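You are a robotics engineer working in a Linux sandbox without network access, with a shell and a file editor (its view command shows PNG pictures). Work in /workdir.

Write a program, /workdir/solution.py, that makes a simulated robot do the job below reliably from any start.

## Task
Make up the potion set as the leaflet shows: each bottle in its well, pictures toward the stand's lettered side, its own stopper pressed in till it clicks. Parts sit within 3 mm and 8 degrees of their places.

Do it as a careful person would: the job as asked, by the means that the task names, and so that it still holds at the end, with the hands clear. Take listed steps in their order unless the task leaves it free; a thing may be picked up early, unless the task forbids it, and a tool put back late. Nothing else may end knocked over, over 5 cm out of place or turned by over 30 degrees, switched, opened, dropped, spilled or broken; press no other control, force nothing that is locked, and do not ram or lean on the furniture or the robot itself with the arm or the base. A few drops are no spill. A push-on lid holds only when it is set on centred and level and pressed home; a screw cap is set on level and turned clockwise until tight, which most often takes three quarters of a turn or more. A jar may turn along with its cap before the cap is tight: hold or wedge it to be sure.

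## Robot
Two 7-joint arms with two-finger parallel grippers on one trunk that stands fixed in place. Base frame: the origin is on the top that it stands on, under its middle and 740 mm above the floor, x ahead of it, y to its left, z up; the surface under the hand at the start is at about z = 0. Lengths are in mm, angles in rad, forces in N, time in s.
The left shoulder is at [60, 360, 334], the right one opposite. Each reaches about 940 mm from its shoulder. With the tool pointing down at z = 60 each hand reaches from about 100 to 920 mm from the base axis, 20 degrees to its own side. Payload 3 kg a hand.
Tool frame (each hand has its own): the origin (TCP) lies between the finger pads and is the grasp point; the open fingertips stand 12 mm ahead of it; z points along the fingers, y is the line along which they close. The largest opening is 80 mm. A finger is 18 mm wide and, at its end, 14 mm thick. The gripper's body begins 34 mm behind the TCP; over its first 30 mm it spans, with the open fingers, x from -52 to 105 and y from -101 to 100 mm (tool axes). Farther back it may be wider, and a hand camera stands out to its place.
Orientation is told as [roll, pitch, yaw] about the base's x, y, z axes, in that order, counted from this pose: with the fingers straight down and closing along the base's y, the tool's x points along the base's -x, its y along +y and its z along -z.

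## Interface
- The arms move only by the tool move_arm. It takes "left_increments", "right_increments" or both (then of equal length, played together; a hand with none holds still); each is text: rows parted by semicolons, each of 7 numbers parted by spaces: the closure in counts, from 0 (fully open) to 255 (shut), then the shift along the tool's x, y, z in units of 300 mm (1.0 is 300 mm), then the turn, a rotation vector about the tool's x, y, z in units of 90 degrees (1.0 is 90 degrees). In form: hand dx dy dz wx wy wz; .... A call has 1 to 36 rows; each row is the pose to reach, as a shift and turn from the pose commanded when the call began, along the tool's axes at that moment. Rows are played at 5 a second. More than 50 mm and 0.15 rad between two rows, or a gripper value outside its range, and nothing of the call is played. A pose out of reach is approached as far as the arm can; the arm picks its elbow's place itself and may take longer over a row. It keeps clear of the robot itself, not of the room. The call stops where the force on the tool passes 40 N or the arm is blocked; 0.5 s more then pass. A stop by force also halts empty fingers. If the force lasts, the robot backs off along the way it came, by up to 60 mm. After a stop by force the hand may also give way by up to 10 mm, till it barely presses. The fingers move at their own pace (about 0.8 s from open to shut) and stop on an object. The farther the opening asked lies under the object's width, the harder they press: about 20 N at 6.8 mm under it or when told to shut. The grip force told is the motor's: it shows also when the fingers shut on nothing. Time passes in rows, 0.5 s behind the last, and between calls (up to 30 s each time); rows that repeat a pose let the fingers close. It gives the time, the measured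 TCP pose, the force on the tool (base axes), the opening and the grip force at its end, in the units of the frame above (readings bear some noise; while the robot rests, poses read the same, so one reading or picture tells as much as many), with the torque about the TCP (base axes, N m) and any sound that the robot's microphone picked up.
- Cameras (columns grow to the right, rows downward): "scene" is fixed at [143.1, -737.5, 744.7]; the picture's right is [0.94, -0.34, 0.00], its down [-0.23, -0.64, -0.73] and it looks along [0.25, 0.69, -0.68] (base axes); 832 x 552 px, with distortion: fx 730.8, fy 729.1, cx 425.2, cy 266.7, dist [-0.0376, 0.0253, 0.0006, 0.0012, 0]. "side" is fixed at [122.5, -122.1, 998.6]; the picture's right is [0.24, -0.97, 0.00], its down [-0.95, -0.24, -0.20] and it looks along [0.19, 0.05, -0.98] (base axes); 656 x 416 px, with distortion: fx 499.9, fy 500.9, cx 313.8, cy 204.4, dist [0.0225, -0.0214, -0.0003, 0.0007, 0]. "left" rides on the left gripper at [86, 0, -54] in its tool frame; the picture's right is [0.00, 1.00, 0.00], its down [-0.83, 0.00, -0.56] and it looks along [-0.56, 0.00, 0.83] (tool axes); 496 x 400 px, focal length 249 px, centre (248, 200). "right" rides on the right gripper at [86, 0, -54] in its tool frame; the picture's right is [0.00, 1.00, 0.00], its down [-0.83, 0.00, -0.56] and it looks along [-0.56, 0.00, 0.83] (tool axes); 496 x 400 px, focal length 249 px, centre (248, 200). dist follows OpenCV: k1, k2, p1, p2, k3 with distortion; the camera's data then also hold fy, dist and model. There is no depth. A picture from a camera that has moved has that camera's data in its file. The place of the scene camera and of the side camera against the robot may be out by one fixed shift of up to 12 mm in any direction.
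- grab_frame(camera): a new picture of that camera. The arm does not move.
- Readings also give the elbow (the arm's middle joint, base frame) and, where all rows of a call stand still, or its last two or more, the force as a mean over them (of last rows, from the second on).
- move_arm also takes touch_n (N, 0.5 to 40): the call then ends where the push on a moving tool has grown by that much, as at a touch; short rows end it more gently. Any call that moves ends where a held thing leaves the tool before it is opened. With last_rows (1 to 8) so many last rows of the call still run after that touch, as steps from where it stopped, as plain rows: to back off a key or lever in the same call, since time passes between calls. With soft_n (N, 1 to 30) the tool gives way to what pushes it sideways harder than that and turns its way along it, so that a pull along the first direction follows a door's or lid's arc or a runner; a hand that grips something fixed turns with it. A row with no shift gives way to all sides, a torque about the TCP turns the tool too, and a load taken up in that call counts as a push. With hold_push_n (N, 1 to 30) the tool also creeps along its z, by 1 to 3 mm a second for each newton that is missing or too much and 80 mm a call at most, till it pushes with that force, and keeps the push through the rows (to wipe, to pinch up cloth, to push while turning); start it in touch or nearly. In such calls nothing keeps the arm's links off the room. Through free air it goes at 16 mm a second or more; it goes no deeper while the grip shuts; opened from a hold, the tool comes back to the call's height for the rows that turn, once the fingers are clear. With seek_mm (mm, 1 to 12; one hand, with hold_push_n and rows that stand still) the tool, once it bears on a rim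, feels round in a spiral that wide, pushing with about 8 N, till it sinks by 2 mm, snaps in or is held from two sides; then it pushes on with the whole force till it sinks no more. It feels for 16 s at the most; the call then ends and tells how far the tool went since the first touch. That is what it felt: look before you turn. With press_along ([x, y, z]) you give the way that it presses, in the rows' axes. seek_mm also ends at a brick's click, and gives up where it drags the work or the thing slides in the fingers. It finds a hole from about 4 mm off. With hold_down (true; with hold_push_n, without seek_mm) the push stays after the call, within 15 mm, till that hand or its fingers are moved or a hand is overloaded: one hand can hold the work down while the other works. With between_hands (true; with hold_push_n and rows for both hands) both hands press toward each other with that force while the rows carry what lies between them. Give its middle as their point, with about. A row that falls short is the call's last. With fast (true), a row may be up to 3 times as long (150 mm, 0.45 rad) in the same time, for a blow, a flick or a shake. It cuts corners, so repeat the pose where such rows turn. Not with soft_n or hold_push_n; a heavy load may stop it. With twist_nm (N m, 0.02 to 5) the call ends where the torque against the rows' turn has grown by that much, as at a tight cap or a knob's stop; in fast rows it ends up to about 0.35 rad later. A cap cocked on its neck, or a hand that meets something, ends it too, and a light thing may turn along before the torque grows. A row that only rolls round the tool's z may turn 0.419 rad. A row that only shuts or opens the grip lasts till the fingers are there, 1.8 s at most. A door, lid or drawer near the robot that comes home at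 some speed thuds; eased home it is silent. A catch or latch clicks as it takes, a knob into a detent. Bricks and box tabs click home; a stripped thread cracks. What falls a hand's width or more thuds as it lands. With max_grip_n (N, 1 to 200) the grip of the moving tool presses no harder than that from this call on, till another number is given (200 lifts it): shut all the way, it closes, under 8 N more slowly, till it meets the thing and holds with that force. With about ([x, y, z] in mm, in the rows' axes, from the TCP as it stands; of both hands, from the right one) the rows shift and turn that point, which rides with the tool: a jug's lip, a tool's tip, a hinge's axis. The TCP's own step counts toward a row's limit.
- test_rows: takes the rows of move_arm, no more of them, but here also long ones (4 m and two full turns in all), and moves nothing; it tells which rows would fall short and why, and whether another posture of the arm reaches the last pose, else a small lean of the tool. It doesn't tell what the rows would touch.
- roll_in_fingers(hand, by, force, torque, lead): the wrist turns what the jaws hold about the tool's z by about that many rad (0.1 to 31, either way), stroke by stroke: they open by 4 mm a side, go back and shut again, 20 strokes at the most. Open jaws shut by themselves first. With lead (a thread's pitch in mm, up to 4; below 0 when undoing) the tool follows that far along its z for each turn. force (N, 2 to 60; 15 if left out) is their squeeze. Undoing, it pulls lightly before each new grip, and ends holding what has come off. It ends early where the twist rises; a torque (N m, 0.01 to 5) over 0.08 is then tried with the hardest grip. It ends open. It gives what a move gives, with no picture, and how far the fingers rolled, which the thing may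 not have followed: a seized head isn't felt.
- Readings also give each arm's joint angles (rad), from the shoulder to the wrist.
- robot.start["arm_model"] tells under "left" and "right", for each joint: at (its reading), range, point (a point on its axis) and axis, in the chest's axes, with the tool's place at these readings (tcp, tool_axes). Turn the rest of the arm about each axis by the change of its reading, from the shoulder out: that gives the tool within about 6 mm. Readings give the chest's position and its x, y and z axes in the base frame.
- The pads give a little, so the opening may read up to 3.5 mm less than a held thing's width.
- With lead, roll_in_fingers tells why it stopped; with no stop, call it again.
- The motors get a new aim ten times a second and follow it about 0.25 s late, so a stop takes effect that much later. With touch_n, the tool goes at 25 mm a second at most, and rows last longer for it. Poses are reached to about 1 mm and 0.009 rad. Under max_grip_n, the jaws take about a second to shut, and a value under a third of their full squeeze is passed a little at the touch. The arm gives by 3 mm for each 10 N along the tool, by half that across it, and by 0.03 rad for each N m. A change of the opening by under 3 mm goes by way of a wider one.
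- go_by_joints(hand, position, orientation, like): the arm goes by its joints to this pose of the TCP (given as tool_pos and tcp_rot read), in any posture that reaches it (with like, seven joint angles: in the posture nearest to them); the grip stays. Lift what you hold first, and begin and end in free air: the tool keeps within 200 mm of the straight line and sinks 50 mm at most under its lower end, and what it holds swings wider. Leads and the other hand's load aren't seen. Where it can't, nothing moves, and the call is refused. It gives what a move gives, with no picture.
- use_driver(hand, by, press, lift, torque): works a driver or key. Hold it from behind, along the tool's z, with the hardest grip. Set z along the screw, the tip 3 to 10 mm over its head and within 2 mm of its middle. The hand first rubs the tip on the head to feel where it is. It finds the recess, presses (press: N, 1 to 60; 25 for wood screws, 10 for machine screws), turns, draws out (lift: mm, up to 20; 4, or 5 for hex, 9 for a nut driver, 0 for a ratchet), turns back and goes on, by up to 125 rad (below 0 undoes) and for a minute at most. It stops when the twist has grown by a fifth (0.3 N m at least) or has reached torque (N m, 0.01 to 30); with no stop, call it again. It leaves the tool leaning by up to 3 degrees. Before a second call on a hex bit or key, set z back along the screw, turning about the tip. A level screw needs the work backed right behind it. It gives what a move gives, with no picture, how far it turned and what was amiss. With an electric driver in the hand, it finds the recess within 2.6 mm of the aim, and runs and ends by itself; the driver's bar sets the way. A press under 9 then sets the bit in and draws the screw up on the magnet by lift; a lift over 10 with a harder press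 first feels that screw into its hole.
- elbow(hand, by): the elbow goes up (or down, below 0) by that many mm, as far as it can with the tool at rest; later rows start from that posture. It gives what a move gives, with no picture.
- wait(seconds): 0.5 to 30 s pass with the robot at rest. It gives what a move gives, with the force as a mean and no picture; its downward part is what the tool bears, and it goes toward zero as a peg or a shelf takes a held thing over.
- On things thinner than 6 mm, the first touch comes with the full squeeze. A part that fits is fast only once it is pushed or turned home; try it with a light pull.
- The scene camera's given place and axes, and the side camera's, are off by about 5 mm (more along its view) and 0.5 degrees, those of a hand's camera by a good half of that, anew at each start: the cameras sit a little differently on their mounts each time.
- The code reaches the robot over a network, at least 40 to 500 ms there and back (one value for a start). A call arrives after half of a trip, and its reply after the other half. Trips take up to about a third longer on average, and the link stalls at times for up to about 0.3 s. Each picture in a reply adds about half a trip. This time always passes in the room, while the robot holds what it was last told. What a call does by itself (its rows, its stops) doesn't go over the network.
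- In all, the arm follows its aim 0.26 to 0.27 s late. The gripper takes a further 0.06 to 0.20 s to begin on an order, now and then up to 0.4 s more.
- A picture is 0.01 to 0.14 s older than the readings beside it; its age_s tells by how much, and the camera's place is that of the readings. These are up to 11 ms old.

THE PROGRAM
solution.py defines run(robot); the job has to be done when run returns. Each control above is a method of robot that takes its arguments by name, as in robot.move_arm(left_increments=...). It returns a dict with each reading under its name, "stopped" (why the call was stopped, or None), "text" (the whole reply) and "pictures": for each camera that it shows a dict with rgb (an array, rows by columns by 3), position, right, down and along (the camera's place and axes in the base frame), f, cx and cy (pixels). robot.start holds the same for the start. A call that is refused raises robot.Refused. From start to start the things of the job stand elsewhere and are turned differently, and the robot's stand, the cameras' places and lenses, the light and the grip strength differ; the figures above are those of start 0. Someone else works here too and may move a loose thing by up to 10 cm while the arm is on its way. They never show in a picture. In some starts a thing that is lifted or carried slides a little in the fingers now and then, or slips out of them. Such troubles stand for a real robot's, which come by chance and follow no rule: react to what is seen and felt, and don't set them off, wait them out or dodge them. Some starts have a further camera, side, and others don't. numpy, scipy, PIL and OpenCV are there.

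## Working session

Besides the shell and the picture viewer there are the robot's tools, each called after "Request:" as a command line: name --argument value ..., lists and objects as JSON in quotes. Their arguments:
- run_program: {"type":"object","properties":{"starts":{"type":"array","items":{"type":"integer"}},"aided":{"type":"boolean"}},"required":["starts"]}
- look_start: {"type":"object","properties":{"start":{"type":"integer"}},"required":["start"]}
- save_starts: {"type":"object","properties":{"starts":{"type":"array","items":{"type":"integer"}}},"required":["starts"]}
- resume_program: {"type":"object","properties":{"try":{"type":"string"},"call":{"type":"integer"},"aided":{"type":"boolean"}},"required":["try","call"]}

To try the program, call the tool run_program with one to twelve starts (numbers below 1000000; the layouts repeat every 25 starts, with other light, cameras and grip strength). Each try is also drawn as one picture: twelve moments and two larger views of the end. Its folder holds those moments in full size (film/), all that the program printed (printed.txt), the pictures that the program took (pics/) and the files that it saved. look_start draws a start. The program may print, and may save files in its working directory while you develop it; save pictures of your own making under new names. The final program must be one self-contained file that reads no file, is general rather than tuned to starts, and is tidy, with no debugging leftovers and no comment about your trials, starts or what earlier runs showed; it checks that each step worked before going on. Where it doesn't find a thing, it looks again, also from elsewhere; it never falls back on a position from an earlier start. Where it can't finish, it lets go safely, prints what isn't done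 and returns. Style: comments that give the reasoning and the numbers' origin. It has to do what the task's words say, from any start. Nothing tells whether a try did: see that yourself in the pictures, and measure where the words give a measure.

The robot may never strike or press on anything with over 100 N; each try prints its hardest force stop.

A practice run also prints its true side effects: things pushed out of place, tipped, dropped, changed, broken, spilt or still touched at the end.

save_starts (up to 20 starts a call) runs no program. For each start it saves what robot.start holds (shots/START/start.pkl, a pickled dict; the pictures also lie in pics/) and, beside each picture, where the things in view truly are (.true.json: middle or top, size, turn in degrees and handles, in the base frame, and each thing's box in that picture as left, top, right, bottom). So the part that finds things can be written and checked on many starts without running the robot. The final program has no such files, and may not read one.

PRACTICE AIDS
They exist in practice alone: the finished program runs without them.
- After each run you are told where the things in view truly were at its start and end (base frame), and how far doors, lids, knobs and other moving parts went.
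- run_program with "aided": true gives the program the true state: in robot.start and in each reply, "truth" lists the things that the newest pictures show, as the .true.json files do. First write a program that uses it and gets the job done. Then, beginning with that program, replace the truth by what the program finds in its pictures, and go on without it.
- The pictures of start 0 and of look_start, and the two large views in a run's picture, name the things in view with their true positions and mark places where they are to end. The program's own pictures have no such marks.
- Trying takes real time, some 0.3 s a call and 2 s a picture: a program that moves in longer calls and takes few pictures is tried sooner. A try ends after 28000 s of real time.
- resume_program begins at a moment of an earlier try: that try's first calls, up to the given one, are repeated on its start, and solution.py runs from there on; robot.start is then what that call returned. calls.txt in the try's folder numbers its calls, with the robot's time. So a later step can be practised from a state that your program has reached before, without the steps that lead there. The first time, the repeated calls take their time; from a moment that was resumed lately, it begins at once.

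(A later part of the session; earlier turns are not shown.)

Request:
run_program --starts '[1,2,7,13,15,16,18,21]' --aided true

```text
start 1: the program ran to its end; ended at 61 s after 39 calls; force stops 0; side effects: none; picture: runs/008_start1/film.png
truly, at the start (base frame, mm): potion stand middle [267.0, -316.0, 10.0], turned -28.0 degrees; round potion bottle middle [110.0, -9.0, 35.0], turned 94.0 degrees; square potion bottle middle [313.0, -40.0, 35.0], turned 151.0 degrees; six-sided potion bottle middle [126.0, 67.0, 35.0], turned -153.0 degrees; oval potion bottle middle [287.0, 23.0, 35.0], turned 33.0 degrees; toadstool stopper middle [279.0, 136.0, 20.0], turned 109.0 degrees; pumpkin stopper middle [380.0, 69.0, 21.0], turned -92.0 degrees; crystal stopper middle [196.0, 103.0, 25.0], turned -170.0 degrees; eyeball stopper middle [366.0, -28.0, 20.0], turned -177.0 degrees; leaflet middle [592.0, -86.0, 133.0], turned -82.0 degrees; ghost shade middle [346.0, 303.0, 48.0], turned -100.0 degrees
truly, at the end (base frame, mm): potion stand middle [267.0, -316.0, 10.0], turned -28.0 degrees; round potion bottle middle [110.0, -9.0, 35.0], turned 94.0 degrees; square potion bottle middle [313.0, -40.0, 35.0], turned 151.0 degrees; six-sided potion bottle middle [126.0, 67.0, 35.0], turned -153.0 degrees; oval potion bottle middle [287.0, 23.0, 35.0], turned 33.0 degrees; toadstool stopper middle [279.0, 136.0, 20.0], turned 109.0 degrees; pumpkin stopper middle [380.0, 69.0, 21.0], turned -92.0 degrees; crystal stopper middle [196.0, 103.0, 25.0], turned -170.0 degrees; eyeball stopper middle [366.0, -28.0, 20.0], turned -177.0 degrees
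  0.51] [-0.0044  0.0021  0.0009] survey
go right [ 300.8 -300.   246.9] [0.  0.6 0. ] err [ 0.5  0.3 -1.1] t 16.4 F [0.5, 0.3, -0.2] w 80.0 0.1 []
   cam-cmd [-0.83  0.75 -1.31] [ 0.0033  0.0003 -0.0015] survey
go right [ 380. -100.  250.] [0. 0. 0.] err [0.2 1.2 0.1] t 18.2 F [-0.1, 0.2, -0.4] w 80.0 0.0 []
go right [ 330. -200.  170.] [ 0.    0.   -0.99] err [ 0.8 -2.6  0.1] t 20.4 F [0.2, -0.4, -0.5] w 80.0 0.2 []
   cam-cmd [-0.04 -1.39 -0.42] [ 0.0044 -0.0021  0.0032] stand
go right [ 330. -200.  170.] [0.   0.   0.21] err [-0.6  0.6 -0.3] t 22.9 F [-0.5, 0.2, -1.0] w 80.0 0.1 []
   cam-cmd [-1.79  0.86 -0.95] [-0.0035  0.0022  0.0048] stand
go right [ 330. -200.  170.] [0.   0.   1.41] err [ 0.1  0.3 -0.1] t 25.5 F [-0.2, 0.1, -0.6] w 80.0 0.1 []
   cam-cmd [-0.42 -0.16 -0.69] [-0.0047 -0.0004  0.0013] stand
go right [ 400. -150.  350.] [0. 0. 0.] err [-0.3 -0.6  0.7] t 28.4 F [0.5, -0.7, 0.4] w 80.0 0.0 []
go right [ 300. -620.  520.] [ 0.   0.  -0.8] err [ 1.2 -0.1 -0.5] t 31.4 F [0.0, 0.0, -0.2] w 80.0 0.1 []
go left [386.3 270.  326.2] [0. 0. 0.] err [0.2 2.1 1.3] t 34.2 F [0.6, -0.8, 0.8] w 80.3 0.1 []
   cam-cmd [-0.13  1.81  1.1 ] [ 0.0026  0.0024 -0.0015] survey
go left [386.3  70.  326.2] [0. 0. 0.] err [1.8 1.2 0.6] t 36.7 F [-1.3, -0.2, -0.4] w 80.3 0.2 []
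   cam-cmd [1.41 0.95 0.92] [-0.0081 -0.0002  0.0044] survey
go left [300.8  30.  246.9] [0.  0.6 0. ] err [-0.8 -1.1 -0.1] t 38.5 F [0.1, 0.0, 0.4] w 80.3 0.2 []
   cam-cmd [-1.57 -1.14  0.17] [ 0.0013  0.0008 -0.0016] survey
go left [300.8 230.  246.9] [0.  0.6 0. ] err [-0.1  0.8 -0.2] t 41.0 F [1.2, 0.3, 0.6] w 80.3 0.0 []
   cam-cmd [-0.48  0.43 -0.14] [-0.0061  0.0009  0.0024] survey
go left [ 380. -100.  250.] [0. 0. 0.] err [ 0.6 -0.3 -0.7] t 44.1 F [0.2, -0.5, 0.4] w 80.3 0.1 []
go left [ 330. -200.  170.] [ 0.    0.   -2.47] err [-1.4 -0.7  0.2] t 49.1 F [0.3, -0.3, -0.3] w 80.3 0.1 []
   cam-cmd [-1.63 -0.99  0.47] [-0.0006  0.0051  0.    ] stand
go left [ 330. -200.  170.] [ 0.    0.   -1.27] err [-0.6  0.1 -0.4] t 51.7 F [0.2, 0.2, 0.4] w 80.3 0.2 []
   cam-cmd [-1.1  -0.47  0.07] [ 0.0042 -0.0009  0.001 ] stand
go left [ 330. -200.  170.] [ 0.    0.   -0.07] err [-0.1  0.1  0.1] t 54.3 F [0.0, 0.4, -0.1] w 80.3 0.1 []
   cam-cmd [-0.77 -0.5   0.33] [-0.0047 -0.0012  0.0011] stand
go left [400. 150. 350.] [0. 0. 0.] err [ 2.7 -1.2 -0.5] t 57.6 F [0.2, 0.5, 0.0] w 80.3 0.1 []
go left [300. 620. 520.] [0.  0.  0.8] err [-0.1  0.1  0.5] t 60.6 F [0.5, 0.2, -0.6] w 80.3 0.1 []

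start 2: the program ran to its end; ended at 78 s after 39 calls; force stops 0; side effects: none; picture: runs/008_start2/film.png
truly, at the start (base frame, mm): potion stand middle [414.0, -194.0, 10.0], turned -107.0 degrees; round potion bottle middle [140.0, 117.0, 35.0], turned 53.0 degrees; square potion bottle middle [473.0, 104.0, 35.0], turned 165.0 degrees; six-sided potion bottle middle [391.0, 46.0, 35.0], turned -166.0 degrees; oval potion bottle middle [315.0, 103.0, 35.0], turned 84.0 degrees; toadstool stopper middle [247.0, 111.0, 20.0], turned 148.0 degrees; pumpkin stopper middle [298.0, -65.0, 21.0], turned 125.0 degrees; crystal stopper middle [262.0, -317.0, 10.0], turned 71.0 degrees; eyeball stopper middle [330.0, -353.0, 20.0], turned 132.0 degrees; leaflet middle [661.0, -87.0, 133.0], turned -91.0 degrees; ghost shade middle [396.0, 253.0, 48.0], turned -100.0 degrees; leaflet middle [645.0, 383.0, 133.0], turned -90.0 degrees; witch hat middle [281.0, 268.0, 23.0], turned -90.0 degrees; night light base middle [361.0, 383.0, 15.0], turned -90.0 degrees
truly, at the end (base frame, mm): potion stand middle [414.0, -194.0, 10.0], turned -107.0 degrees; round potion bottle middle [140.0, 117.0, 35.0], turned 53.0 degrees; square potion bottle middle [473.0, 104.0, 35.0], turned 165.0 degrees; six-sided potion bottle middle [391.0, 46.0, 35.0], turned -166.0 degrees; oval potion bottle middle [315.0, 103.0, 35.0], turned 84.0 degrees; toadstool stopper middle [247.0, 111.0, 20.0], turned 148.0 degrees; pumpkin stopper middle [298.0, -65.0, 21.0], turned 125.0 degrees; crystal stopper middle [262.0, -317.0, 10.0], turned 71.0 degrees; eyeball stopper middle [330.0, -353.0, 20.0], turned 132.0 degrees
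 1.63 -0.39  0.43] [-0.0018  0.0018  0.002 ] survey
go right [ 300.8 -300.   246.9] [0.  0.6 0. ] err [-0.9 -0.5 -0.1] t 22.3 F [0.2, -0.5, 0.1] w 80.4 0.0 []
   cam-cmd [-0.74  0.15 -0.06] [0.0009 0.0015 0.0015] survey
go right [ 380. -100.  250.] [0. 0. 0.] err [ 1.1 -0.1  0.4] t 24.9 F [0.1, -0.3, -0.1] w 80.4 0.1 []
go right [ 400. -194.  170.] [ 0.    0.   -0.76] err [-0.4 -0.5 -0.5] t 27.3 F [0.1, 0.0, 0.1] w 80.4 0.1 []
   cam-cmd [-0.39  0.18 -0.34] [ 0.0009 -0.0018  0.0059] stand
go right [ 400. -194.  170.] [0.   0.   0.44] err [-0.1  0.4 -0.4] t 30.7 F [0.0, 0.3, -0.1] w 80.4 0.0 []
   cam-cmd [-0.03  0.94 -0.34] [-0.0026 -0.0058 -0.0008] stand
go right [ 400. -194.  170.] [0.   0.   1.64] err [-0.3 -0.1  0. ] t 34.2 F [-0.4, -0.4, -1.0] w 80.4 0.0 []
   cam-cmd [-0.43  0.5  -0.21] [-0.0022 -0.0032 -0.0027] stand
go right [ 400. -150.  350.] [0. 0. 0.] err [ 1.8  0.  -0.1] t 38.4 F [0.0, -0.1, -0.9] w 80.4 0.0 []
go right [ 300. -620.  520.] [ 0.   0.  -0.8] err [1.1 1.2 0.2] t 42.7 F [-0.8, -0.5, -0.1] w 80.4 0.0 []
go left [386.3 270.  326.2] [0. 0. 0.] err [-1.3  0.1 -0.9] t 45.9 F [0.6, 0.2, -0.5] w 80.3 0.0 []
   cam-cmd [-1.87 -0.12 -0.46] [-0.0036 -0.0005 -0.0061] survey
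go left [386.3  70.  326.2] [0. 0. 0.] err [-1.7  1.5 -0.7] t 49.4 F [-0.1, 0.7, 0.9] w 80.3 0.1 []
   cam-cmd [-2.44  1.51 -0.36] [-0.0006  0.0007 -0.0029] survey
go left [300.8  30.  246.9] [0.  0.6 0. ] err [-0.4 -0.6  2.3] t 52.2 F [0.3, 0.2, -0.3] w 80.3 0.1 []
   cam-cmd [-0.37 -0.26  2.33] [ 0.0002 -0.0057 -0.0067] survey
go left [300.8 230.  246.9] [0.  0.6 0. ] err [-0.5  1.  -1.3] t 54.9 F [-1.0, 0.3, 0.5] w 80.3 0.0 []
   cam-cmd [-0.76  0.89 -1.18] [0.0008 0.007  0.0005] survey
go left [ 380. -100.  250.] [0. 0. 0.] err [ 0.8 -0.8 -1.5] t 58.2 F [0.7, 0.2, -0.9] w 80.3 0.0 []
go left [ 400. -194.  170.] [ 0.   0.  -2.2] err [-0.7  0.3  0. ] t 62.4 F [-0.1, 0.1, 0.6] w 80.3 0.1 []
   cam-cmd [-1.28  0.26  0.3 ] [-0.0037  0.0028 -0.0042] stand
go left [ 400. -194.  170.] [ 0.  0. -1.] err [0.3 0.4 0.1] t 65.9 F [-0.3, -0.6, 0.4] w 80.3 0.0 []
   cam-cmd [-0.08  0.39  0.49] [-0.0005 -0.0033  0.0051] stand
go left [ 400. -194.  170.] [0.  0.  0.2] err [-0.1 -0.1  0.7] t 69.6 F [-0.9, -0.5, 0.0] w 80.3 0.2 []
   cam-cmd [-0.31 -0.05  0.59] [-0.0018  0.0009 -0.0013] stand
go left [400. 150. 350.] [0. 0. 0.] err [ 0.5 -0.3  1. ] t 73.4 F [0.0, 0.9, 0.0] w 80.3 0.1 []
go left [300. 620. 520.] [0.  0.  0.8] err [ 1.   0.2 -0.5] t 77.6 F [0.6, -0.4, -0.5] w 80.3 0.0 []

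start 7: the program ran to its end; ended at 59 s after 39 calls; force stops 0; side effects: none; picture: runs/008_start7/film.png
truly, at the start (base frame, mm): potion stand middle [287.0, -55.0, 10.0], turned -85.0 degrees; round potion bottle middle [459.0, 190.0, 35.0], turned -30.0 degrees; square potion bottle middle [167.0, 23.0, 35.0], turned 138.0 degrees; six-sided potion bottle middle [116.0, 122.0, 35.0], turned 4.0 degrees; oval potion bottle middle [147.0, -248.0, 35.0], turned -101.0 degrees; toadstool stopper middle [362.0, -22.0, 20.0], turned 123.0 degrees; pumpkin stopper middle [358.0, 188.0, 21.0], turned -149.0 degrees; crystal stopper middle [146.0, -107.0, 25.0], turned -150.0 degrees; eyeball stopper middle [101.0, -60.0, 20.0], turned 108.0 degrees; leaflet middle [566.0, -148.0, 133.0], turned -84.0 degrees; ghost shade middle [346.0, 303.0, 48.0], turned -100.0 degrees; leaflet middle [595.0, 433.0, 133.0], turned -90.0 degrees
truly, at the end (base frame, mm): potion stand middle [287.0, -55.0, 10.0], turned -85.0 degrees; round potion bottle middle [459.0, 190.0, 35.0], turned -30.0 degrees; square potion bottle middle [167.0, 23.0, 35.0], turned 138.0 degrees; six-sided potion bottle middle [116.0, 122.0, 35.0], turned 4.0 degrees; oval potion bottle middle [147.0, -248.0, 35.0], turned -101.0 degrees; toadstool stopper middle [362.0, -22.0, 20.0], turned 123.0 degrees; pumpkin stopper middle [358.0, 188.0, 21.0], turned -149.0 degrees; crystal stopper middle [146.0, -107.0, 25.0], turned -150.0 degrees; eyeball stopper middle [101.0, -60.0, 20.0], turned 108.0 degrees
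am-cmd [-0.44  0.    0.75] [0.0037 0.0036 0.0038] survey
go right [ 300.8 -300.   246.9] [0.  0.6 0. ] err [ 1.   0.4 -0.4] t 16.7 F [-0.2, -0.1, -0.4] w 80.1 0.1 []
   cam-cmd [ 0.48  0.32 -0.44] [0.0036 0.0034 0.0021] survey
go right [ 380. -100.  250.] [0. 0. 0.] err [-0.7  0.2 -0.5] t 18.7 F [-0.3, -0.1, 0.0] w 80.1 0.0 []
go right [330. -55. 170.] [ 0.    0.   -0.27] err [-0.1 -0.7 -1.8] t 20.0 F [-0.2, 0.3, 0.0] w 80.1 0.0 []
   cam-cmd [-0.6  -0.54 -2.05] [-0.0021  0.0036  0.0001] stand
go right [330. -55. 170.] [0.   0.   0.93] err [ 2.  -0.9  0.4] t 22.7 F [-0.5, 0.5, 0.9] w 80.1 0.1 []
   cam-cmd [ 1.25 -0.71  0.24] [0.0035 0.0019 0.0054] stand
go right [330. -55. 170.] [0.   0.   2.13] err [-1.5  0.5  1.6] t 25.4 F [-0.1, -0.8, -0.5] w 80.1 0.1 []
   cam-cmd [-1.99  0.69  1.53] [ 0.004  -0.0017 -0.0037] stand
go right [ 400. -150.  350.] [0. 0. 0.] err [ 0.5 -0.4 -1.7] t 29.5 F [-0.4, -0.6, -0.5] w 80.1 0.0 []
go right [ 300. -620.  520.] [ 0.   0.  -0.8] err [ 0.1 -0.3  3.2] t 32.6 F [1.0, -0.1, 0.1] w 80.1 0.0 []
go left [386.3 270.  326.2] [0. 0. 0.] err [ 2.  -1.   0.9] t 35.3 F [0.0, -1.1, 0.7] w 80.0 0.1 []
   cam-cmd [ 2.08 -1.24  1.04] [-0.0011 -0.0016  0.0048] survey
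go left [386.3  70.  326.2] [0. 0. 0.] err [-1.7  2.   1.7] t 37.2 F [0.1, 0.0, 0.3] w 80.0 0.0 []
   cam-cmd [-1.94  1.75  1.75] [-0.0011 -0.0029 -0.001 ] survey
go left [300.8  30.  246.9] [0.  0.6 0. ] err [ 2.3 -1.5 -0.2] t 39.1 F [0.1, 0.9, -0.9] w 80.0 0.1 []
   cam-cmd [ 2.32 -2.06 -0.11] [-0.0072  0.0052  0.0004] survey
go left [300.8 230.  246.9] [0.  0.6 0. ] err [-2.5  2.6  1.3] t 41.0 F [-0.1, 0.6, 0.3] w 80.0 0.2 []
   cam-cmd [-2.7   2.17  1.41] [-0.0043  0.0021  0.0018] survey
go left [ 380. -100.  250.] [0. 0. 0.] err [-2.6 -0.5 -5.9] t 43.7 F [-0.2, -0.1, -0.6] w 80.0 0.1 []
go left [330. -55. 170.] [ 0.    0.   -2.27] err [3.  0.2 2.7] t 47.7 F [0.1, 0.4, 0.9] w 80.0 0.1 []
   cam-cmd [ 2.58 -0.39  3.13] [ 0.0033 -0.0026 -0.0031] stand
go left [330. -55. 170.] [ 0.    0.   -1.07] err [-0.1  0.  -0.4] t 50.4 F [-0.6, -0.5, 0.0] w 80.0 0.1 []
   cam-cmd [-0.66 -0.52 -0.11] [0.0035 0.0034 0.0001] stand
go left [330. -55. 170.] [0.   0.   0.13] err [ 0.3 -0.4 -0.2] t 53.1 F [0.4, -0.2, 0.2] w 80.0 0.1 []
   cam-cmd [ 0.21 -0.77 -0.09] [ 0.0002  0.0035 -0.0017] stand
go left [400. 150. 350.] [0. 0. 0.] err [-0.1  2.6  0.1] t 55.4 F [-0.1, 0.0, 0.5] w 80.0 0.0 []
go left [300. 620. 520.] [0.  0.  0.8] err [-0.2 -2.8  1.7] t 58.5 F [0.0, -0.6, 0.2] w 80.0 0.0 []

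start 13: the program ran to its end; ended at 57 s after 39 calls; force stops 0; side effects: none; picture: runs/008_start13/film.png
truly, at the start (base frame, mm): potion stand middle [318.0, -344.0, 10.0], turned 168.0 degrees; round potion bottle middle [297.0, 126.0, 35.0], turned 129.0 degrees; square potion bottle middle [356.0, -152.0, 35.0], turned -125.0 degrees; six-sided potion bottle middle [421.0, -24.0, 35.0], turned -77.0 degrees; oval potion bottle middle [319.0, 10.0, 35.0], turned 110.0 degrees; toadstool stopper middle [116.0, -163.0, 20.0], turned -91.0 degrees; pumpkin stopper middle [357.0, -251.0, 21.0], turned 27.0 degrees; crystal stopper middle [226.0, -74.0, 25.0], turned -36.0 degrees; eyeball stopper middle [212.0, 160.0, 20.0], turned -145.0 degrees; leaflet middle [633.0, -64.0, 133.0], turned -97.0 degrees; ghost shade middle [396.0, 253.0, 48.0], turned -100.0 degrees; leaflet middle [645.0, 383.0, 133.0], turned -90.0 degrees
truly, at the end (base frame, mm): potion stand middle [318.0, -344.0, 10.0], turned 168.0 degrees; round potion bottle middle [297.0, 126.0, 35.0], turned 129.0 degrees; square potion bottle middle [356.0, -152.0, 35.0], turned -125.0 degrees; six-sided potion bottle middle [421.0, -24.0, 35.0], turned -77.0 degrees; oval potion bottle middle [319.0, 10.0, 35.0], turned 110.0 degrees; toadstool stopper middle [116.0, -163.0, 20.0], turned -91.0 degrees; pumpkin stopper middle [357.0, -251.0, 21.0], turned 27.0 degrees; crystal stopper middle [226.0, -74.0, 25.0], turned -36.0 degrees; eyeball stopper middle [212.0, 160.0, 20.0], turned -145.0 degrees
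0.63  0.32] [ 0.0015 -0.0005  0.0022] survey
go right [ 300.8 -300.   246.9] [0.  0.6 0. ] err [ 0.6 -0.8  0.2] t 15.4 F [0.0, -0.4, -0.2] w 80.2 0.0 []
   cam-cmd [ 0.5  -1.11  0.24] [ 0.0055 -0.0011 -0.0005] survey
go right [ 380. -100.  250.] [0. 0. 0.] err [-0.6  1.5 -1.9] t 17.3 F [-0.8, 0.2, -0.4] w 80.2 0.1 []
go right [ 330. -200.  170.] [ 0.    0.   -1.14] err [0.3 0.3 0.2] t 19.7 F [0.4, 0.3, -0.6] w 80.2 0.0 []
   cam-cmd [ 0.22 -0.24  0.25] [ 0.0047 -0.0004 -0.0012] stand
go right [ 330. -200.  170.] [0.   0.   0.06] err [0.2 0.1 0.2] t 22.2 F [0.5, 0.8, -0.6] w 80.2 0.1 []
   cam-cmd [ 0.26 -0.46  0.4 ] [-0.0037  0.0045  0.0056] stand
go right [ 330. -200.  170.] [0.   0.   1.26] err [-0.4 -0.3 -0.4] t 24.8 F [-0.3, -0.1, -1.1] w 80.2 0.0 []
   cam-cmd [-0.35 -0.73 -0.32] [-0.0051  0.     -0.0028] stand
go right [ 400. -150.  350.] [0. 0. 0.] err [-0.2  0.2 -0.2] t 27.3 F [0.3, -0.3, -0.6] w 80.2 0.1 []
go right [ 300. -620.  520.] [ 0.   0.  -0.8] err [-0.1 -0.5 -0.3] t 30.4 F [-0.8, 0.1, -0.1] w 80.2 0.2 []
go left [386.3 270.  326.2] [0. 0. 0.] err [-3.6  0.  -1.8] t 32.9 F [0.1, -0.5, 0.0] w 79.9 0.1 []
   cam-cmd [-3.99 -0.33 -1.83] [0.0039 0.0074 0.0007] survey
go left [386.3  70.  326.2] [0. 0. 0.] err [2.4 0.6 1.3] t 35.4 F [-0.3, 0.8, 0.5] w 79.9 0.1 []
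   cam-cmd [2.27 0.16 1.26] [-0.004   0.0004  0.0008] survey
go left [300.8  30.  246.9] [0.  0.6 0. ] err [-0.5 -1.2  0.7] t 37.1 F [0.0, 0.1, 0.2] w 79.9 0.1 []
   cam-cmd [-0.65 -1.76  0.77] [-0.0023 -0.0016 -0.0011] survey
go left [300.8 230.  246.9] [0.  0.6 0. ] err [-0.2  0.2 -1.9] t 39.6 F [-1.1, 0.9, 0.3] w 79.9 0.1 []
   cam-cmd [-0.43 -0.32 -1.63] [-0.0023 -0.0018 -0.0001] survey
go left [ 380. -100.  250.] [0. 0. 0.] err [1.2 0.1 1.1] t 41.9 F [0.6, -0.8, -0.1] w 79.9 0.1 []
go left [ 330. -200.  170.] [ 0.    0.   -2.42] err [-0.5 -0.5  0.1] t 46.1 F [-0.1, 0.3, 0.3] w 79.9 0.1 []
   cam-cmd [-0.1  -0.7   0.29] [-0.0015 -0.0014 -0.0003] stand
go left [ 330. -200.  170.] [ 0.    0.   -1.22] err [ 0.7  0.  -0.2] t 48.6 F [-0.3, -0.3, 0.1] w 79.9 0.0 []
   cam-cmd [ 0.52 -0.43 -0.23] [-0.0046  0.0032  0.0049] stand
go left [ 330. -200.  170.] [ 0.    0.   -0.02] err [ 0.  -0.4  0.2] t 51.1 F [0.2, 1.0, 0.3] w 79.9 0.0 []
   cam-cmd [-0.51 -0.76 -0.01] [-0.0061  0.0015 -0.0029] stand
go left [400. 150. 350.] [0. 0. 0.] err [-1.7  0.2  1. ] t 53.6 F [0.2, 0.9, 0.0] w 79.9 0.1 []
go left [300. 620. 520.] [0.  0.  0.8] err [-1.4 -3.8  4.9] t 56.6 F [0.1, -0.2, 0.3] w 79.9 0.1 []

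start 15: the program ran to its end; ended at 72 s after 39 calls; force stops 0; side effects: none; picture: runs/008_start15/film.png
truly, at the start (base frame, mm): potion stand middle [415.0, -22.0, 10.0], turned -77.0 degrees; round potion bottle middle [229.0, -20.0, 35.0], turned 13.0 degrees; square potion bottle middle [322.0, 102.0, 35.0], turned 93.0 degrees; six-sided potion bottle middle [146.0, -53.0, 35.0], turned 95.0 degrees; oval potion bottle middle [292.0, -150.0, 35.0], turned 0.0 degrees; toadstool stopper middle [322.0, -324.0, 20.0], turned 158.0 degrees; pumpkin stopper middle [379.0, -269.0, 21.0], turned 134.0 degrees; crystal stopper middle [338.0, -223.0, 25.0], turned -97.0 degrees; eyeball stopper middle [145.0, -126.0, 20.0], turned 124.0 degrees; leaflet middle [645.0, 283.0, 133.0], turned -90.0 degrees; leaflet middle [673.0, -309.0, 133.0], turned -91.0 degrees; ghost shade middle [396.0, 153.0, 48.0], turned -100.0 degrees; night light base middle [361.0, 283.0, 15.0], turned -90.0 degrees; witch hat middle [281.0, 168.0, 23.0], turned -90.0 degrees
truly, at the end (base frame, mm): potion stand middle [415.0, -22.0, 10.0], turned -77.0 degrees; round potion bottle middle [229.0, -20.0, 35.0], turned 13.0 degrees; square potion bottle middle [322.0, 102.0, 35.0], turned 93.0 degrees; six-sided potion bottle middle [146.0, -53.0, 35.0], turned 95.0 degrees; oval potion bottle middle [292.0, -150.0, 35.0], turned 0.0 degrees; toadstool stopper middle [322.0, -324.0, 20.0], turned 158.0 degrees; pumpkin stopper middle [379.0, -269.0, 21.0], turned 134.0 degrees; crystal stopper middle [338.0, -223.0, 25.0], turned -97.0 degrees; eyeball stopper middle [145.0, -126.0, 20.0], turned 124.0 degrees
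 cam-cmd [-1.91 -0.19  0.85] [ 0.0035 -0.0085  0.0044] survey
go right [ 300.8 -300.   246.9] [0.  0.6 0. ] err [ 0.9 -1.3 -3. ] t 21.0 F [-1.4, -0.7, -0.1] w 80.2 0.1 []
   cam-cmd [ 0.98 -0.53 -2.84] [-0.0019  0.0034 -0.0014] survey
go right [ 380. -100.  250.] [0. 0. 0.] err [-0.6  3.7  1.8] t 23.5 F [-0.6, 0.0, -0.4] w 80.2 0.0 []
go right [400. -22. 170.] [ 0.    0.   -0.44] err [ 0.2 -0.3  0.6] t 25.2 F [-0.2, -0.5, 0.3] w 80.2 0.0 []
   cam-cmd [-0.08 -0.41  0.7 ] [ 0.0049 -0.0048  0.0067] stand
go right [400. -22. 170.] [0.   0.   0.76] err [ 0.5 -1.7 -1. ] t 28.6 F [0.4, -0.1, -0.3] w 80.2 0.1 []
   cam-cmd [ 0.65 -0.87 -1.01] [ 0.0021 -0.0011  0.0018] stand
go right [400. -22. 170.] [0.   0.   1.96] err [0.3 0.3 0.8] t 31.8 F [0.2, -0.5, 0.3] w 80.2 0.1 []
   cam-cmd [-0.08  0.65  0.61] [0.0005 0.0022 0.003 ] stand
go right [ 400. -150.  350.] [0. 0. 0.] err [-1.3  0.8  0. ] t 36.4 F [-0.5, 0.8, 0.1] w 80.2 0.1 []
go right [ 300. -620.  520.] [ 0.   0.  -0.8] err [1.8 0.1 1.8] t 39.8 F [-0.4, 0.0, -0.2] w 80.2 0.1 []
go left [386.3 270.  326.2] [0. 0. 0.] err [-3.   1.4 -2. ] t 43.6 F [-0.5, -0.2, -0.2] w 80.0 0.1 []
   cam-cmd [-3.39  1.56 -1.72] [-0.0005  0.0037 -0.0025] survey
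go left [386.3  70.  326.2] [0. 0. 0.] err [1.4 0.8 0.9] t 46.0 F [0.0, -1.1, 0.1] w 80.0 0.1 []
   cam-cmd [1.17 0.94 0.86] [ 0.0022 -0.0031  0.0002] survey
go left [300.8  30.  246.9] [0.  0.6 0. ] err [ 1.5 -1.8 -0.8] t 48.5 F [0.6, -0.4, -0.6] w 80.0 0.0 []
   cam-cmd [ 1.7  -1.6  -0.71] [-0.0089 -0.0022  0.0006] survey
go left [300.8 230.  246.9] [0.  0.6 0. ] err [-2. -1.  2.] t 50.9 F [0.0, 0.2, -0.3] w 80.0 0.0 []
   cam-cmd [-2.57 -0.72  1.73] [-0.0012  0.0018  0.0074] survey
go left [ 380. -100.  250.] [0. 0. 0.] err [-1.7  0.9 -2.2] t 54.0 F [0.8, 0.1, 0.0] w 80.0 0.0 []
go left [400. -22. 170.] [ 0.    0.   -2.02] err [ 0.1  0.1 -1.1] t 58.1 F [-0.5, -0.4, 0.7] w 80.0 0.1 []
   cam-cmd [ 0.06 -0.02 -1.09] [-0.0041 -0.0001  0.0037] stand
go left [400. -22. 170.] [ 0.    0.   -0.82] err [ 0.6 -0.4 -0.6] t 61.3 F [-0.6, -0.2, -0.1] w 80.0 0.2 []
   cam-cmd [ 0.11 -0.46 -0.37] [-0.0028 -0.0007  0.0036] stand
go left [400. -22. 170.] [0.   0.   0.38] err [0.1 0.2 1.1] t 64.8 F [-0.3, 0.4, 0.6] w 80.0 0.0 []
   cam-cmd [-0.66  0.17  1.25] [-0.0002 -0.002  -0.0008] stand
go left [400. 150. 350.] [0. 0. 0.] err [-2.4 -1.2  2.4] t 67.4 F [0.0, 0.2, -1.0] w 80.0 0.1 []
go left [300. 620. 520.] [0.  0.  0.8] err [ 3.  -2.  -2.1] t 70.8 F [2.8, -7.4, -2.4] w 80.0 0.1 []

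start 16: the program ran to its end; ended at 74 s after 39 calls; force stops 0; side effects: none; picture: runs/008_start16/film.png
truly, at the start (base frame, mm): potion stand middle [357.0, -43.0, 10.0], turned -1.0 degrees; round potion bottle middle [103.0, -127.0, 35.0], turned -44.0 degrees; square potion bottle middle [284.0, 104.0, 35.0], turned -36.0 degrees; six-sided potion bottle middle [188.0, 28.0, 35.0], turned 165.0 degrees; oval potion bottle middle [410.0, 100.0, 35.0], turned -127.0 degrees; toadstool stopper middle [347.0, -234.0, 20.0], turned -171.0 degrees; pumpkin stopper middle [343.0, 92.0, 21.0], turned -20.0 degrees; crystal stopper middle [236.0, -308.0, 25.0], turned 79.0 degrees; eyeball stopper middle [210.0, -74.0, 10.0], turned 14.0 degrees; leaflet middle [615.0, -84.0, 133.0], turned -88.0 degrees; leaflet middle [595.0, 383.0, 133.0], turned -90.0 degrees; ghost shade middle [346.0, 253.0, 48.0], turned -100.0 degrees; night light base middle [311.0, 383.0, 15.0], turned -90.0 degrees; witch hat middle [231.0, 268.0, 23.0], turned -90.0 degrees
truly, at the end (base frame, mm): potion stand middle [357.0, -43.0, 10.0], turned -1.0 degrees; square potion bottle middle [284.0, 104.0, 35.0], turned -36.0 degrees; six-sided potion bottle middle [188.0, 28.0, 35.0], turned 165.0 degrees; oval potion bottle middle [410.0, 100.0, 35.0], turned -127.0 degrees; toadstool stopper middle [347.0, -234.0, 20.0], turned -171.0 degrees; pumpkin stopper middle [343.0, 92.0, 21.0], turned -20.0 degrees; crystal stopper middle [236.0, -308.0, 25.0], turned 79.0 degrees; eyeball stopper middle [210.0, -74.0, 10.0], turned 14.0 degrees
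]
   cam-cmd [ 1.39 -0.7   3.15] [0.004  0.0012 0.0006] survey
go right [ 300.8 -300.   246.9] [0.  0.6 0. ] err [-0.   0.7  0.5] t 21.8 F [0.0, -0.1, 0.2] w 80.2 0.2 []
   cam-cmd [0.5  0.97 0.17] [ 0.0002  0.0032 -0.0012] survey
go right [ 380. -100.  250.] [0. 0. 0.] err [-1.5  1.3 -5.3] t 24.6 F [0.3, -0.4, -0.3] w 80.2 0.1 []
go right [357. -43. 170.] [ 0.    0.   -0.38] err [ 1.3 -0.9  1.2] t 26.2 F [0.8, -0.4, 0.7] w 80.2 0.0 []
   cam-cmd [ 1.65 -0.59  1.06] [0.007  0.0014 0.0076] stand
go right [357. -43. 170.] [0.   0.   0.82] err [0.7 0.1 1.7] t 29.6 F [-0.1, 0.5, -0.6] w 80.2 0.0 []
   cam-cmd [0.97 0.68 1.57] [ 0.0002 -0.0026 -0.0003] stand
go right [357. -43. 170.] [0.   0.   2.02] err [ 0.4 -0.1 -0.1] t 33.1 F [0.1, 0.2, -0.1] w 80.2 0.1 []
   cam-cmd [ 0.49  0.23 -0.15] [ 0.0007  0.0028 -0.0021] stand
go right [ 400. -150.  350.] [0. 0. 0.] err [-1.2  1.   0. ] t 37.8 F [0.9, 0.0, -0.1] w 80.2 0.0 []
go right [ 300. -620.  520.] [ 0.   0.  -0.8] err [ 3.  -2.1 -2.1] t 41.1 F [-0.6, 0.1, 0.1] w 80.2 0.2 []
go left [386.3 270.  326.2] [0. 0. 0.] err [ 0.1  2.1 -0.3] t 44.9 F [1.3, -0.2, -0.5] w 79.9 0.1 []
   cam-cmd [-0.3   2.59 -0.33] [-0.0014 -0.0019  0.0031] survey
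go left [386.3  70.  326.2] [0. 0. 0.] err [-1.6  0.5  0.1] t 47.5 F [0.6, -0.3, -0.5] w 79.9 0.1 []
   cam-cmd [-1.9   1.5  -0.23] [-0.0008 -0.0019  0.0029] survey
go left [300.8  30.  246.9] [0.  0.6 0. ] err [ 1.7 -1.6  1.9] t 50.1 F [-0.7, 0.4, -0.2] w 79.9 0.1 []
   cam-cmd [ 2.01 -0.82  1.9 ] [-0.0035 -0.0001  0.0001] survey
go left [300.8 230.  246.9] [0.  0.6 0. ] err [ 1.3 -0.2 -1.7] t 52.8 F [0.0, -0.6, 0.7] w 79.9 0.0 []
   cam-cmd [ 1.17  0.27 -1.49] [-0.0017  0.0046  0.0032] survey
go left [ 380. -100.  250.] [0. 0. 0.] err [-1.9 -0.2 -0.3] t 56.0 F [0.2, 0.3, 0.2] w 79.9 0.2 []
go left [357. -43. 170.] [ 0.    0.   -2.14] err [ 0.5  0.  -0.1] t 60.3 F [-0.3, -0.5, 0.4] w 79.9 0.1 []
   cam-cmd [ 0.03  0.44 -0.04] [-0.0068 -0.0053 -0.0021] stand
go left [357. -43. 170.] [ 0.    0.   -0.94] err [ 0.1  0.4 -1.4] t 63.8 F [0.3, -0.1, -0.1] w 79.9 0.0 []
   cam-cmd [-0.2   0.82 -1.3 ] [-0.0023 -0.0008  0.0023] stand
go left [357. -43. 170.] [0.   0.   0.26] err [0.2 0.2 1.5] t 67.3 F [0.0, -0.6, 0.0] w 79.9 0.0 []
   cam-cmd [0.2  0.67 1.44] [ 0.0009 -0.0015 -0.0051] stand
go left [400. 150. 350.] [0. 0. 0.] err [ 2.  -0.5 -1.3] t 70.2 F [-0.5, -0.2, 0.8] w 79.9 0.0 []
go left [300. 620. 520.] [0.  0.  0.8] err [ 0.4 -0.2  1.7] t 73.6 F [-0.9, 0.4, -1.5] w 79.9 0.0 []

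start 18: the program ran to its end; ended at 68 s after 39 calls; force stops 0; side effects: none; picture: runs/008_start18/film.png
truly, at the start (base frame, mm): potion stand middle [293.0, -258.0, 10.0], turned 63.0 degrees; round potion bottle middle [361.0, 36.0, 35.0], turned -17.0 degrees; square potion bottle middle [223.0, 189.0, 35.0], turned 140.0 degrees; six-sided potion bottle middle [86.0, -40.0, 35.0], turned -102.0 degrees; oval potion bottle middle [396.0, -45.0, 35.0], turned -23.0 degrees; toadstool stopper middle [299.0, -86.0, 20.0], turned 8.0 degrees; pumpkin stopper middle [106.0, -99.0, 21.0], turned 17.0 degrees; crystal stopper middle [199.0, -316.0, 10.0], turned -73.0 degrees; eyeball stopper middle [117.0, 41.0, 20.0], turned 105.0 degrees; leaflet middle [629.0, -97.0, 133.0], turned -91.0 degrees; leaflet middle [595.0, 383.0, 133.0], turned -90.0 degrees
truly, at the end (base frame, mm): potion stand middle [293.0, -258.0, 10.0], turned 63.0 degrees; round potion bottle middle [361.0, 36.0, 35.0], turned -17.0 degrees; square potion bottle middle [223.0, 189.0, 35.0], turned 140.0 degrees; six-sided potion bottle middle [86.0, -40.0, 35.0], turned -102.0 degrees; oval potion bottle middle [396.0, -45.0, 35.0], turned -23.0 degrees; toadstool stopper middle [299.0, -86.0, 20.0], turned 8.0 degrees; pumpkin stopper middle [106.0, -99.0, 21.0], turned 17.0 degrees; crystal stopper middle [199.0, -316.0, 10.0], turned -73.0 degrees; eyeball stopper middle [117.0, 41.0, 20.0], turned 105.0 degrees
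0.11  0.31 -0.17] [ 0.0124  0.002  -0.0012] survey
go right [ 300.8 -300.   246.9] [0.  0.6 0. ] err [ 0.9 -1.2  1.1] t 19.3 F [-0.3, 0.7, 0.1] w 80.0 0.0 []
   cam-cmd [ 0.07 -1.19  0.82] [ 0.0055 -0.0029 -0.0025] survey
go right [ 380. -100.  250.] [0. 0. 0.] err [-0.4  1.5 -1.2] t 21.6 F [0.1, -0.5, 0.2] w 80.0 0.0 []
go right [ 330. -200.  170.] [ 0.    0.   -0.79] err [-1.  -0.8 -1.8] t 23.7 F [0.1, -0.1, -0.7] w 80.0 0.1 []
   cam-cmd [-1.72 -0.91 -1.77] [ 0.0058 -0.0047 -0.0029] stand
go right [ 330. -200.  170.] [0.   0.   0.41] err [-0.2  0.7  1.1] t 26.8 F [0.2, -0.2, 0.3] w 80.0 0.1 []
   cam-cmd [-0.67  0.29  0.99] [-0.0038 -0.0001  0.0037] stand
go right [ 330. -200.  170.] [0.   0.   1.61] err [0.4 0.1 0.4] t 29.9 F [-0.2, 0.5, 0.5] w 80.0 0.0 []
   cam-cmd [-0.07 -0.01  0.52] [0.0014 0.0013 0.001 ] stand
go right [ 400. -150.  350.] [0. 0. 0.] err [ 0.6 -0.4 -0.7] t 33.6 F [0.0, 0.3, 0.1] w 80.0 0.1 []
go right [ 300. -620.  520.] [ 0.   0.  -0.8] err [ 0.1 -0.8  1.8] t 36.9 F [-0.3, 0.1, 0.0] w 80.0 0.1 []
go left [386.3 270.  326.2] [0. 0. 0.] err [-0.9 -1.1 -0.9] t 39.7 F [-0.8, 0.3, 0.2] w 80.0 0.0 []
   cam-cmd [-0.63 -1.37 -0.47] [0.0005 0.0078 0.0035] survey
go left [386.3  70.  326.2] [0. 0. 0.] err [-0.2  1.2  0.2] t 42.8 F [0.4, -0.2, 0.7] w 80.0 0.1 []
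   cam-cmd [-0.19  0.75  0.52] [-0.0004 -0.0002 -0.0003] survey
go left [300.8  30.  246.9] [0.  0.6 0. ] err [-1.4 -1.1  0.2] t 45.1 F [0.5, 0.0, -0.1] w 80.0 0.1 []
   cam-cmd [-1.2  -0.35  0.91] [-0.0013  0.0022 -0.0056] survey
go left [300.8 230.  246.9] [0.  0.6 0. ] err [0.6 2.  1.2] t 47.4 F [-0.5, -0.3, 0.7] w 80.0 0.1 []
   cam-cmd [0.53 1.58 0.97] [0.0062 0.0007 0.0024] survey
go left [ 380. -100.  250.] [0. 0. 0.] err [-1.7  0.3 -0.7] t 50.3 F [0.4, -0.7, -0.1] w 80.0 0.1 []
go left [ 330. -200.  170.] [ 0.    0.   -2.41] err [ 1.8 -2.1 -0.6] t 54.8 F [0.5, 0.0, 0.0] w 80.0 0.0 []
   cam-cmd [ 0.77 -2.17 -0.08] [-0.0037 -0.003  -0.001 ] stand
go left [ 330. -200.  170.] [ 0.    0.   -1.21] err [-0.5  0.5 -0.1] t 58.0 F [-0.1, 0.5, 0.6] w 80.0 0.0 []
   cam-cmd [-0.42  0.25  0.2 ] [-0.0011  0.0028 -0.0015] stand
go left [ 330. -200.  170.] [ 0.    0.   -0.01] err [-0.2  0.5  0.1] t 61.2 F [-0.1, 0.4, -1.2] w 80.0 0.0 []
   cam-cmd [0.14 0.32 0.34] [ 0.0032  0.0029 -0.0019] stand
go left [400. 150. 350.] [0. 0. 0.] err [-0.5 -0.4  0.4] t 64.4 F [0.6, -0.4, 0.9] w 80.0 0.0 []
go left [300. 620. 520.] [0.  0.  0.8] err [-1.6 -0.3  1. ] t 67.7 F [0.0, 0.4, -0.4] w 80.0 0.1 []

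start 21: the program ran to its end; ended at 63 s after 39 calls; force stops 0; side effects: none; picture: runs/008_start21/film.png
truly, at the start (base frame, mm): potion stand middle [436.0, -200.0, 10.0], turned -111.0 degrees; round potion bottle middle [477.0, -38.0, 35.0], turned -133.0 degrees; square potion bottle middle [308.0, -32.0, 35.0], turned 78.0 degrees; six-sided potion bottle middle [211.0, -209.0, 35.0], turned -95.0 degrees; oval potion bottle middle [478.0, 88.0, 35.0], turned -54.0 degrees; toadstool stopper middle [222.0, -43.0, 20.0], turned 102.0 degrees; pumpkin stopper middle [328.0, 83.0, 21.0], turned -151.0 degrees; crystal stopper middle [274.0, -43.0, 10.0], turned -86.0 degrees; eyeball stopper middle [240.0, -350.0, 20.0], turned 85.0 degrees; leaflet middle [634.0, -89.0, 133.0], turned -90.0 degrees; ghost shade middle [396.0, 253.0, 48.0], turned -100.0 degrees; leaflet middle [645.0, 383.0, 133.0], turned -90.0 degrees
truly, at the end (base frame, mm): potion stand middle [436.0, -200.0, 10.0], turned -111.0 degrees; round potion bottle middle [477.0, -38.0, 35.0], turned -133.0 degrees; square potion bottle middle [308.0, -32.0, 35.0], turned 78.0 degrees; six-sided potion bottle middle [211.0, -209.0, 35.0], turned -95.0 degrees; oval potion bottle middle [478.0, 88.0, 35.0], turned -54.0 degrees; toadstool stopper middle [222.0, -43.0, 20.0], turned 102.0 degrees; pumpkin stopper middle [328.0, 83.0, 21.0], turned -151.0 degrees; crystal stopper middle [274.0, -43.0, 10.0], turned -86.0 degrees; eyeball stopper middle [240.0, -350.0, 20.0], turned 85.0 degrees
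[ 0.34  1.41 -2.93] [ 0.0028 -0.009   0.006 ] survey
go right [ 300.8 -300.   246.9] [0.  0.6 0. ] err [-2.8 -0.1 -1.6] t 18.3 F [0.4, 0.3, 0.8] w 80.1 0.0 []
   cam-cmd [-1.97  0.01 -1.77] [ 0.0005  0.0018 -0.0033] survey
go right [ 380. -100.  250.] [0. 0. 0.] err [ 2.5 -0.8 -1.9] t 20.4 F [-0.4, 0.8, 0.7] w 80.1 0.2 []
go right [ 400. -200.  170.] [ 0.   0.  -0.8] err [-1.7  0.3  0.2] t 22.3 F [-0.4, 0.9, 0.2] w 80.1 0.1 []
   cam-cmd [-0.67 -0.14  0.54] [ 0.0003 -0.0026  0.0051] stand
go right [ 400. -200.  170.] [0.  0.  0.4] err [-0.3  1.6  1.5] t 25.1 F [0.7, 0.3, -0.7] w 80.1 0.0 []
   cam-cmd [0.34 1.49 1.53] [-0.0037  0.003   0.0063] stand
go right [ 400. -200.  170.] [0.  0.  1.6] err [ 0.7 -0.5  0.7] t 27.9 F [1.2, 0.4, -0.2] w 80.1 0.0 []
   cam-cmd [ 1.49 -0.38  0.22] [-0.0008 -0.0017 -0.0048] stand
go right [ 400. -150.  350.] [0. 0. 0.] err [ 0.2 -0.7 -0.6] t 31.6 F [-0.5, -0.9, -0.2] w 80.1 0.1 []
go right [ 300. -620.  520.] [ 0.   0.  -0.8] err [ 0.9 -0.5  2.9] t 34.8 F [0.7, -0.8, 0.6] w 80.1 0.1 []
go left [386.3 270.  326.2] [0. 0. 0.] err [ 0.8 -1.7  2.3] t 37.5 F [0.2, 0.5, 0.8] w 80.4 0.0 []
   cam-cmd [ 1.64 -0.86  2.61] [-0.0074  0.0011  0.0038] survey
go left [386.3  70.  326.2] [0. 0. 0.] err [ 1.  -1.5  1.8] t 39.5 F [0.2, -0.8, -0.1] w 80.4 0.1 []
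   cam-cmd [ 1.43 -0.47  1.68] [-0.0018 -0.0044  0.0061] survey
go left [300.8  30.  246.9] [0.  0.6 0. ] err [ 0.6 -1.2 -1.5] t 41.6 F [0.4, -0.4, 0.0] w 80.4 0.0 []
   cam-cmd [ 0.95 -0.73 -1.69] [-0.0034 -0.0027 -0.0053] survey
go left [300.8 230.  246.9] [0.  0.6 0. ] err [-3.   1.6 -3.1] t 43.6 F [-0.2, 0.9, 0.5] w 80.4 0.1 []
   cam-cmd [-2.02  2.13 -3.01] [0.0013 0.0002 0.0051] survey
go left [ 380. -100.  250.] [0. 0. 0.] err [ 2.5 -0.7  1.4] t 46.4 F [1.5, 0.6, 0.0] w 80.4 0.1 []
go left [ 400. -200.  170.] [ 0.    0.   -2.18] err [-1.7  0.7 -0.7] t 50.4 F [-0.2, -0.1, -0.4] w 80.4 0.0 []
   cam-cmd [-0.68  1.49 -0.36] [-0.0022 -0.0004 -0.0063] stand
go left [ 400. -200.  170.] [ 0.    0.   -0.98] err [1.2 1.1 0.2] t 53.3 F [-0.1, 0.5, 0.2] w 80.4 0.0 []
   cam-cmd [1.52 1.33 1.17] [ 0.0007 -0.0004  0.007 ] stand
go left [ 400. -200.  170.] [0.   0.   0.22] err [-0.6 -0.6 -0.1] t 56.2 F [-0.7, -0.2, 0.3] w 80.4 0.1 []
   cam-cmd [-0.11  0.2   0.41] [-0.0007 -0.0003  0.002 ] stand
go left [400. 150. 350.] [0. 0. 0.] err [-1.   2.  -3.2] t 59.1 F [-0.5, 0.0, 0.2] w 80.4 0.0 []
go left [300. 620. 520.] [0.  0.  0.8] err [ 2.8 -0.6  7. ] t 62.4 F [0.8, -0.1, 0.0] w 80.4 0.1 []
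```

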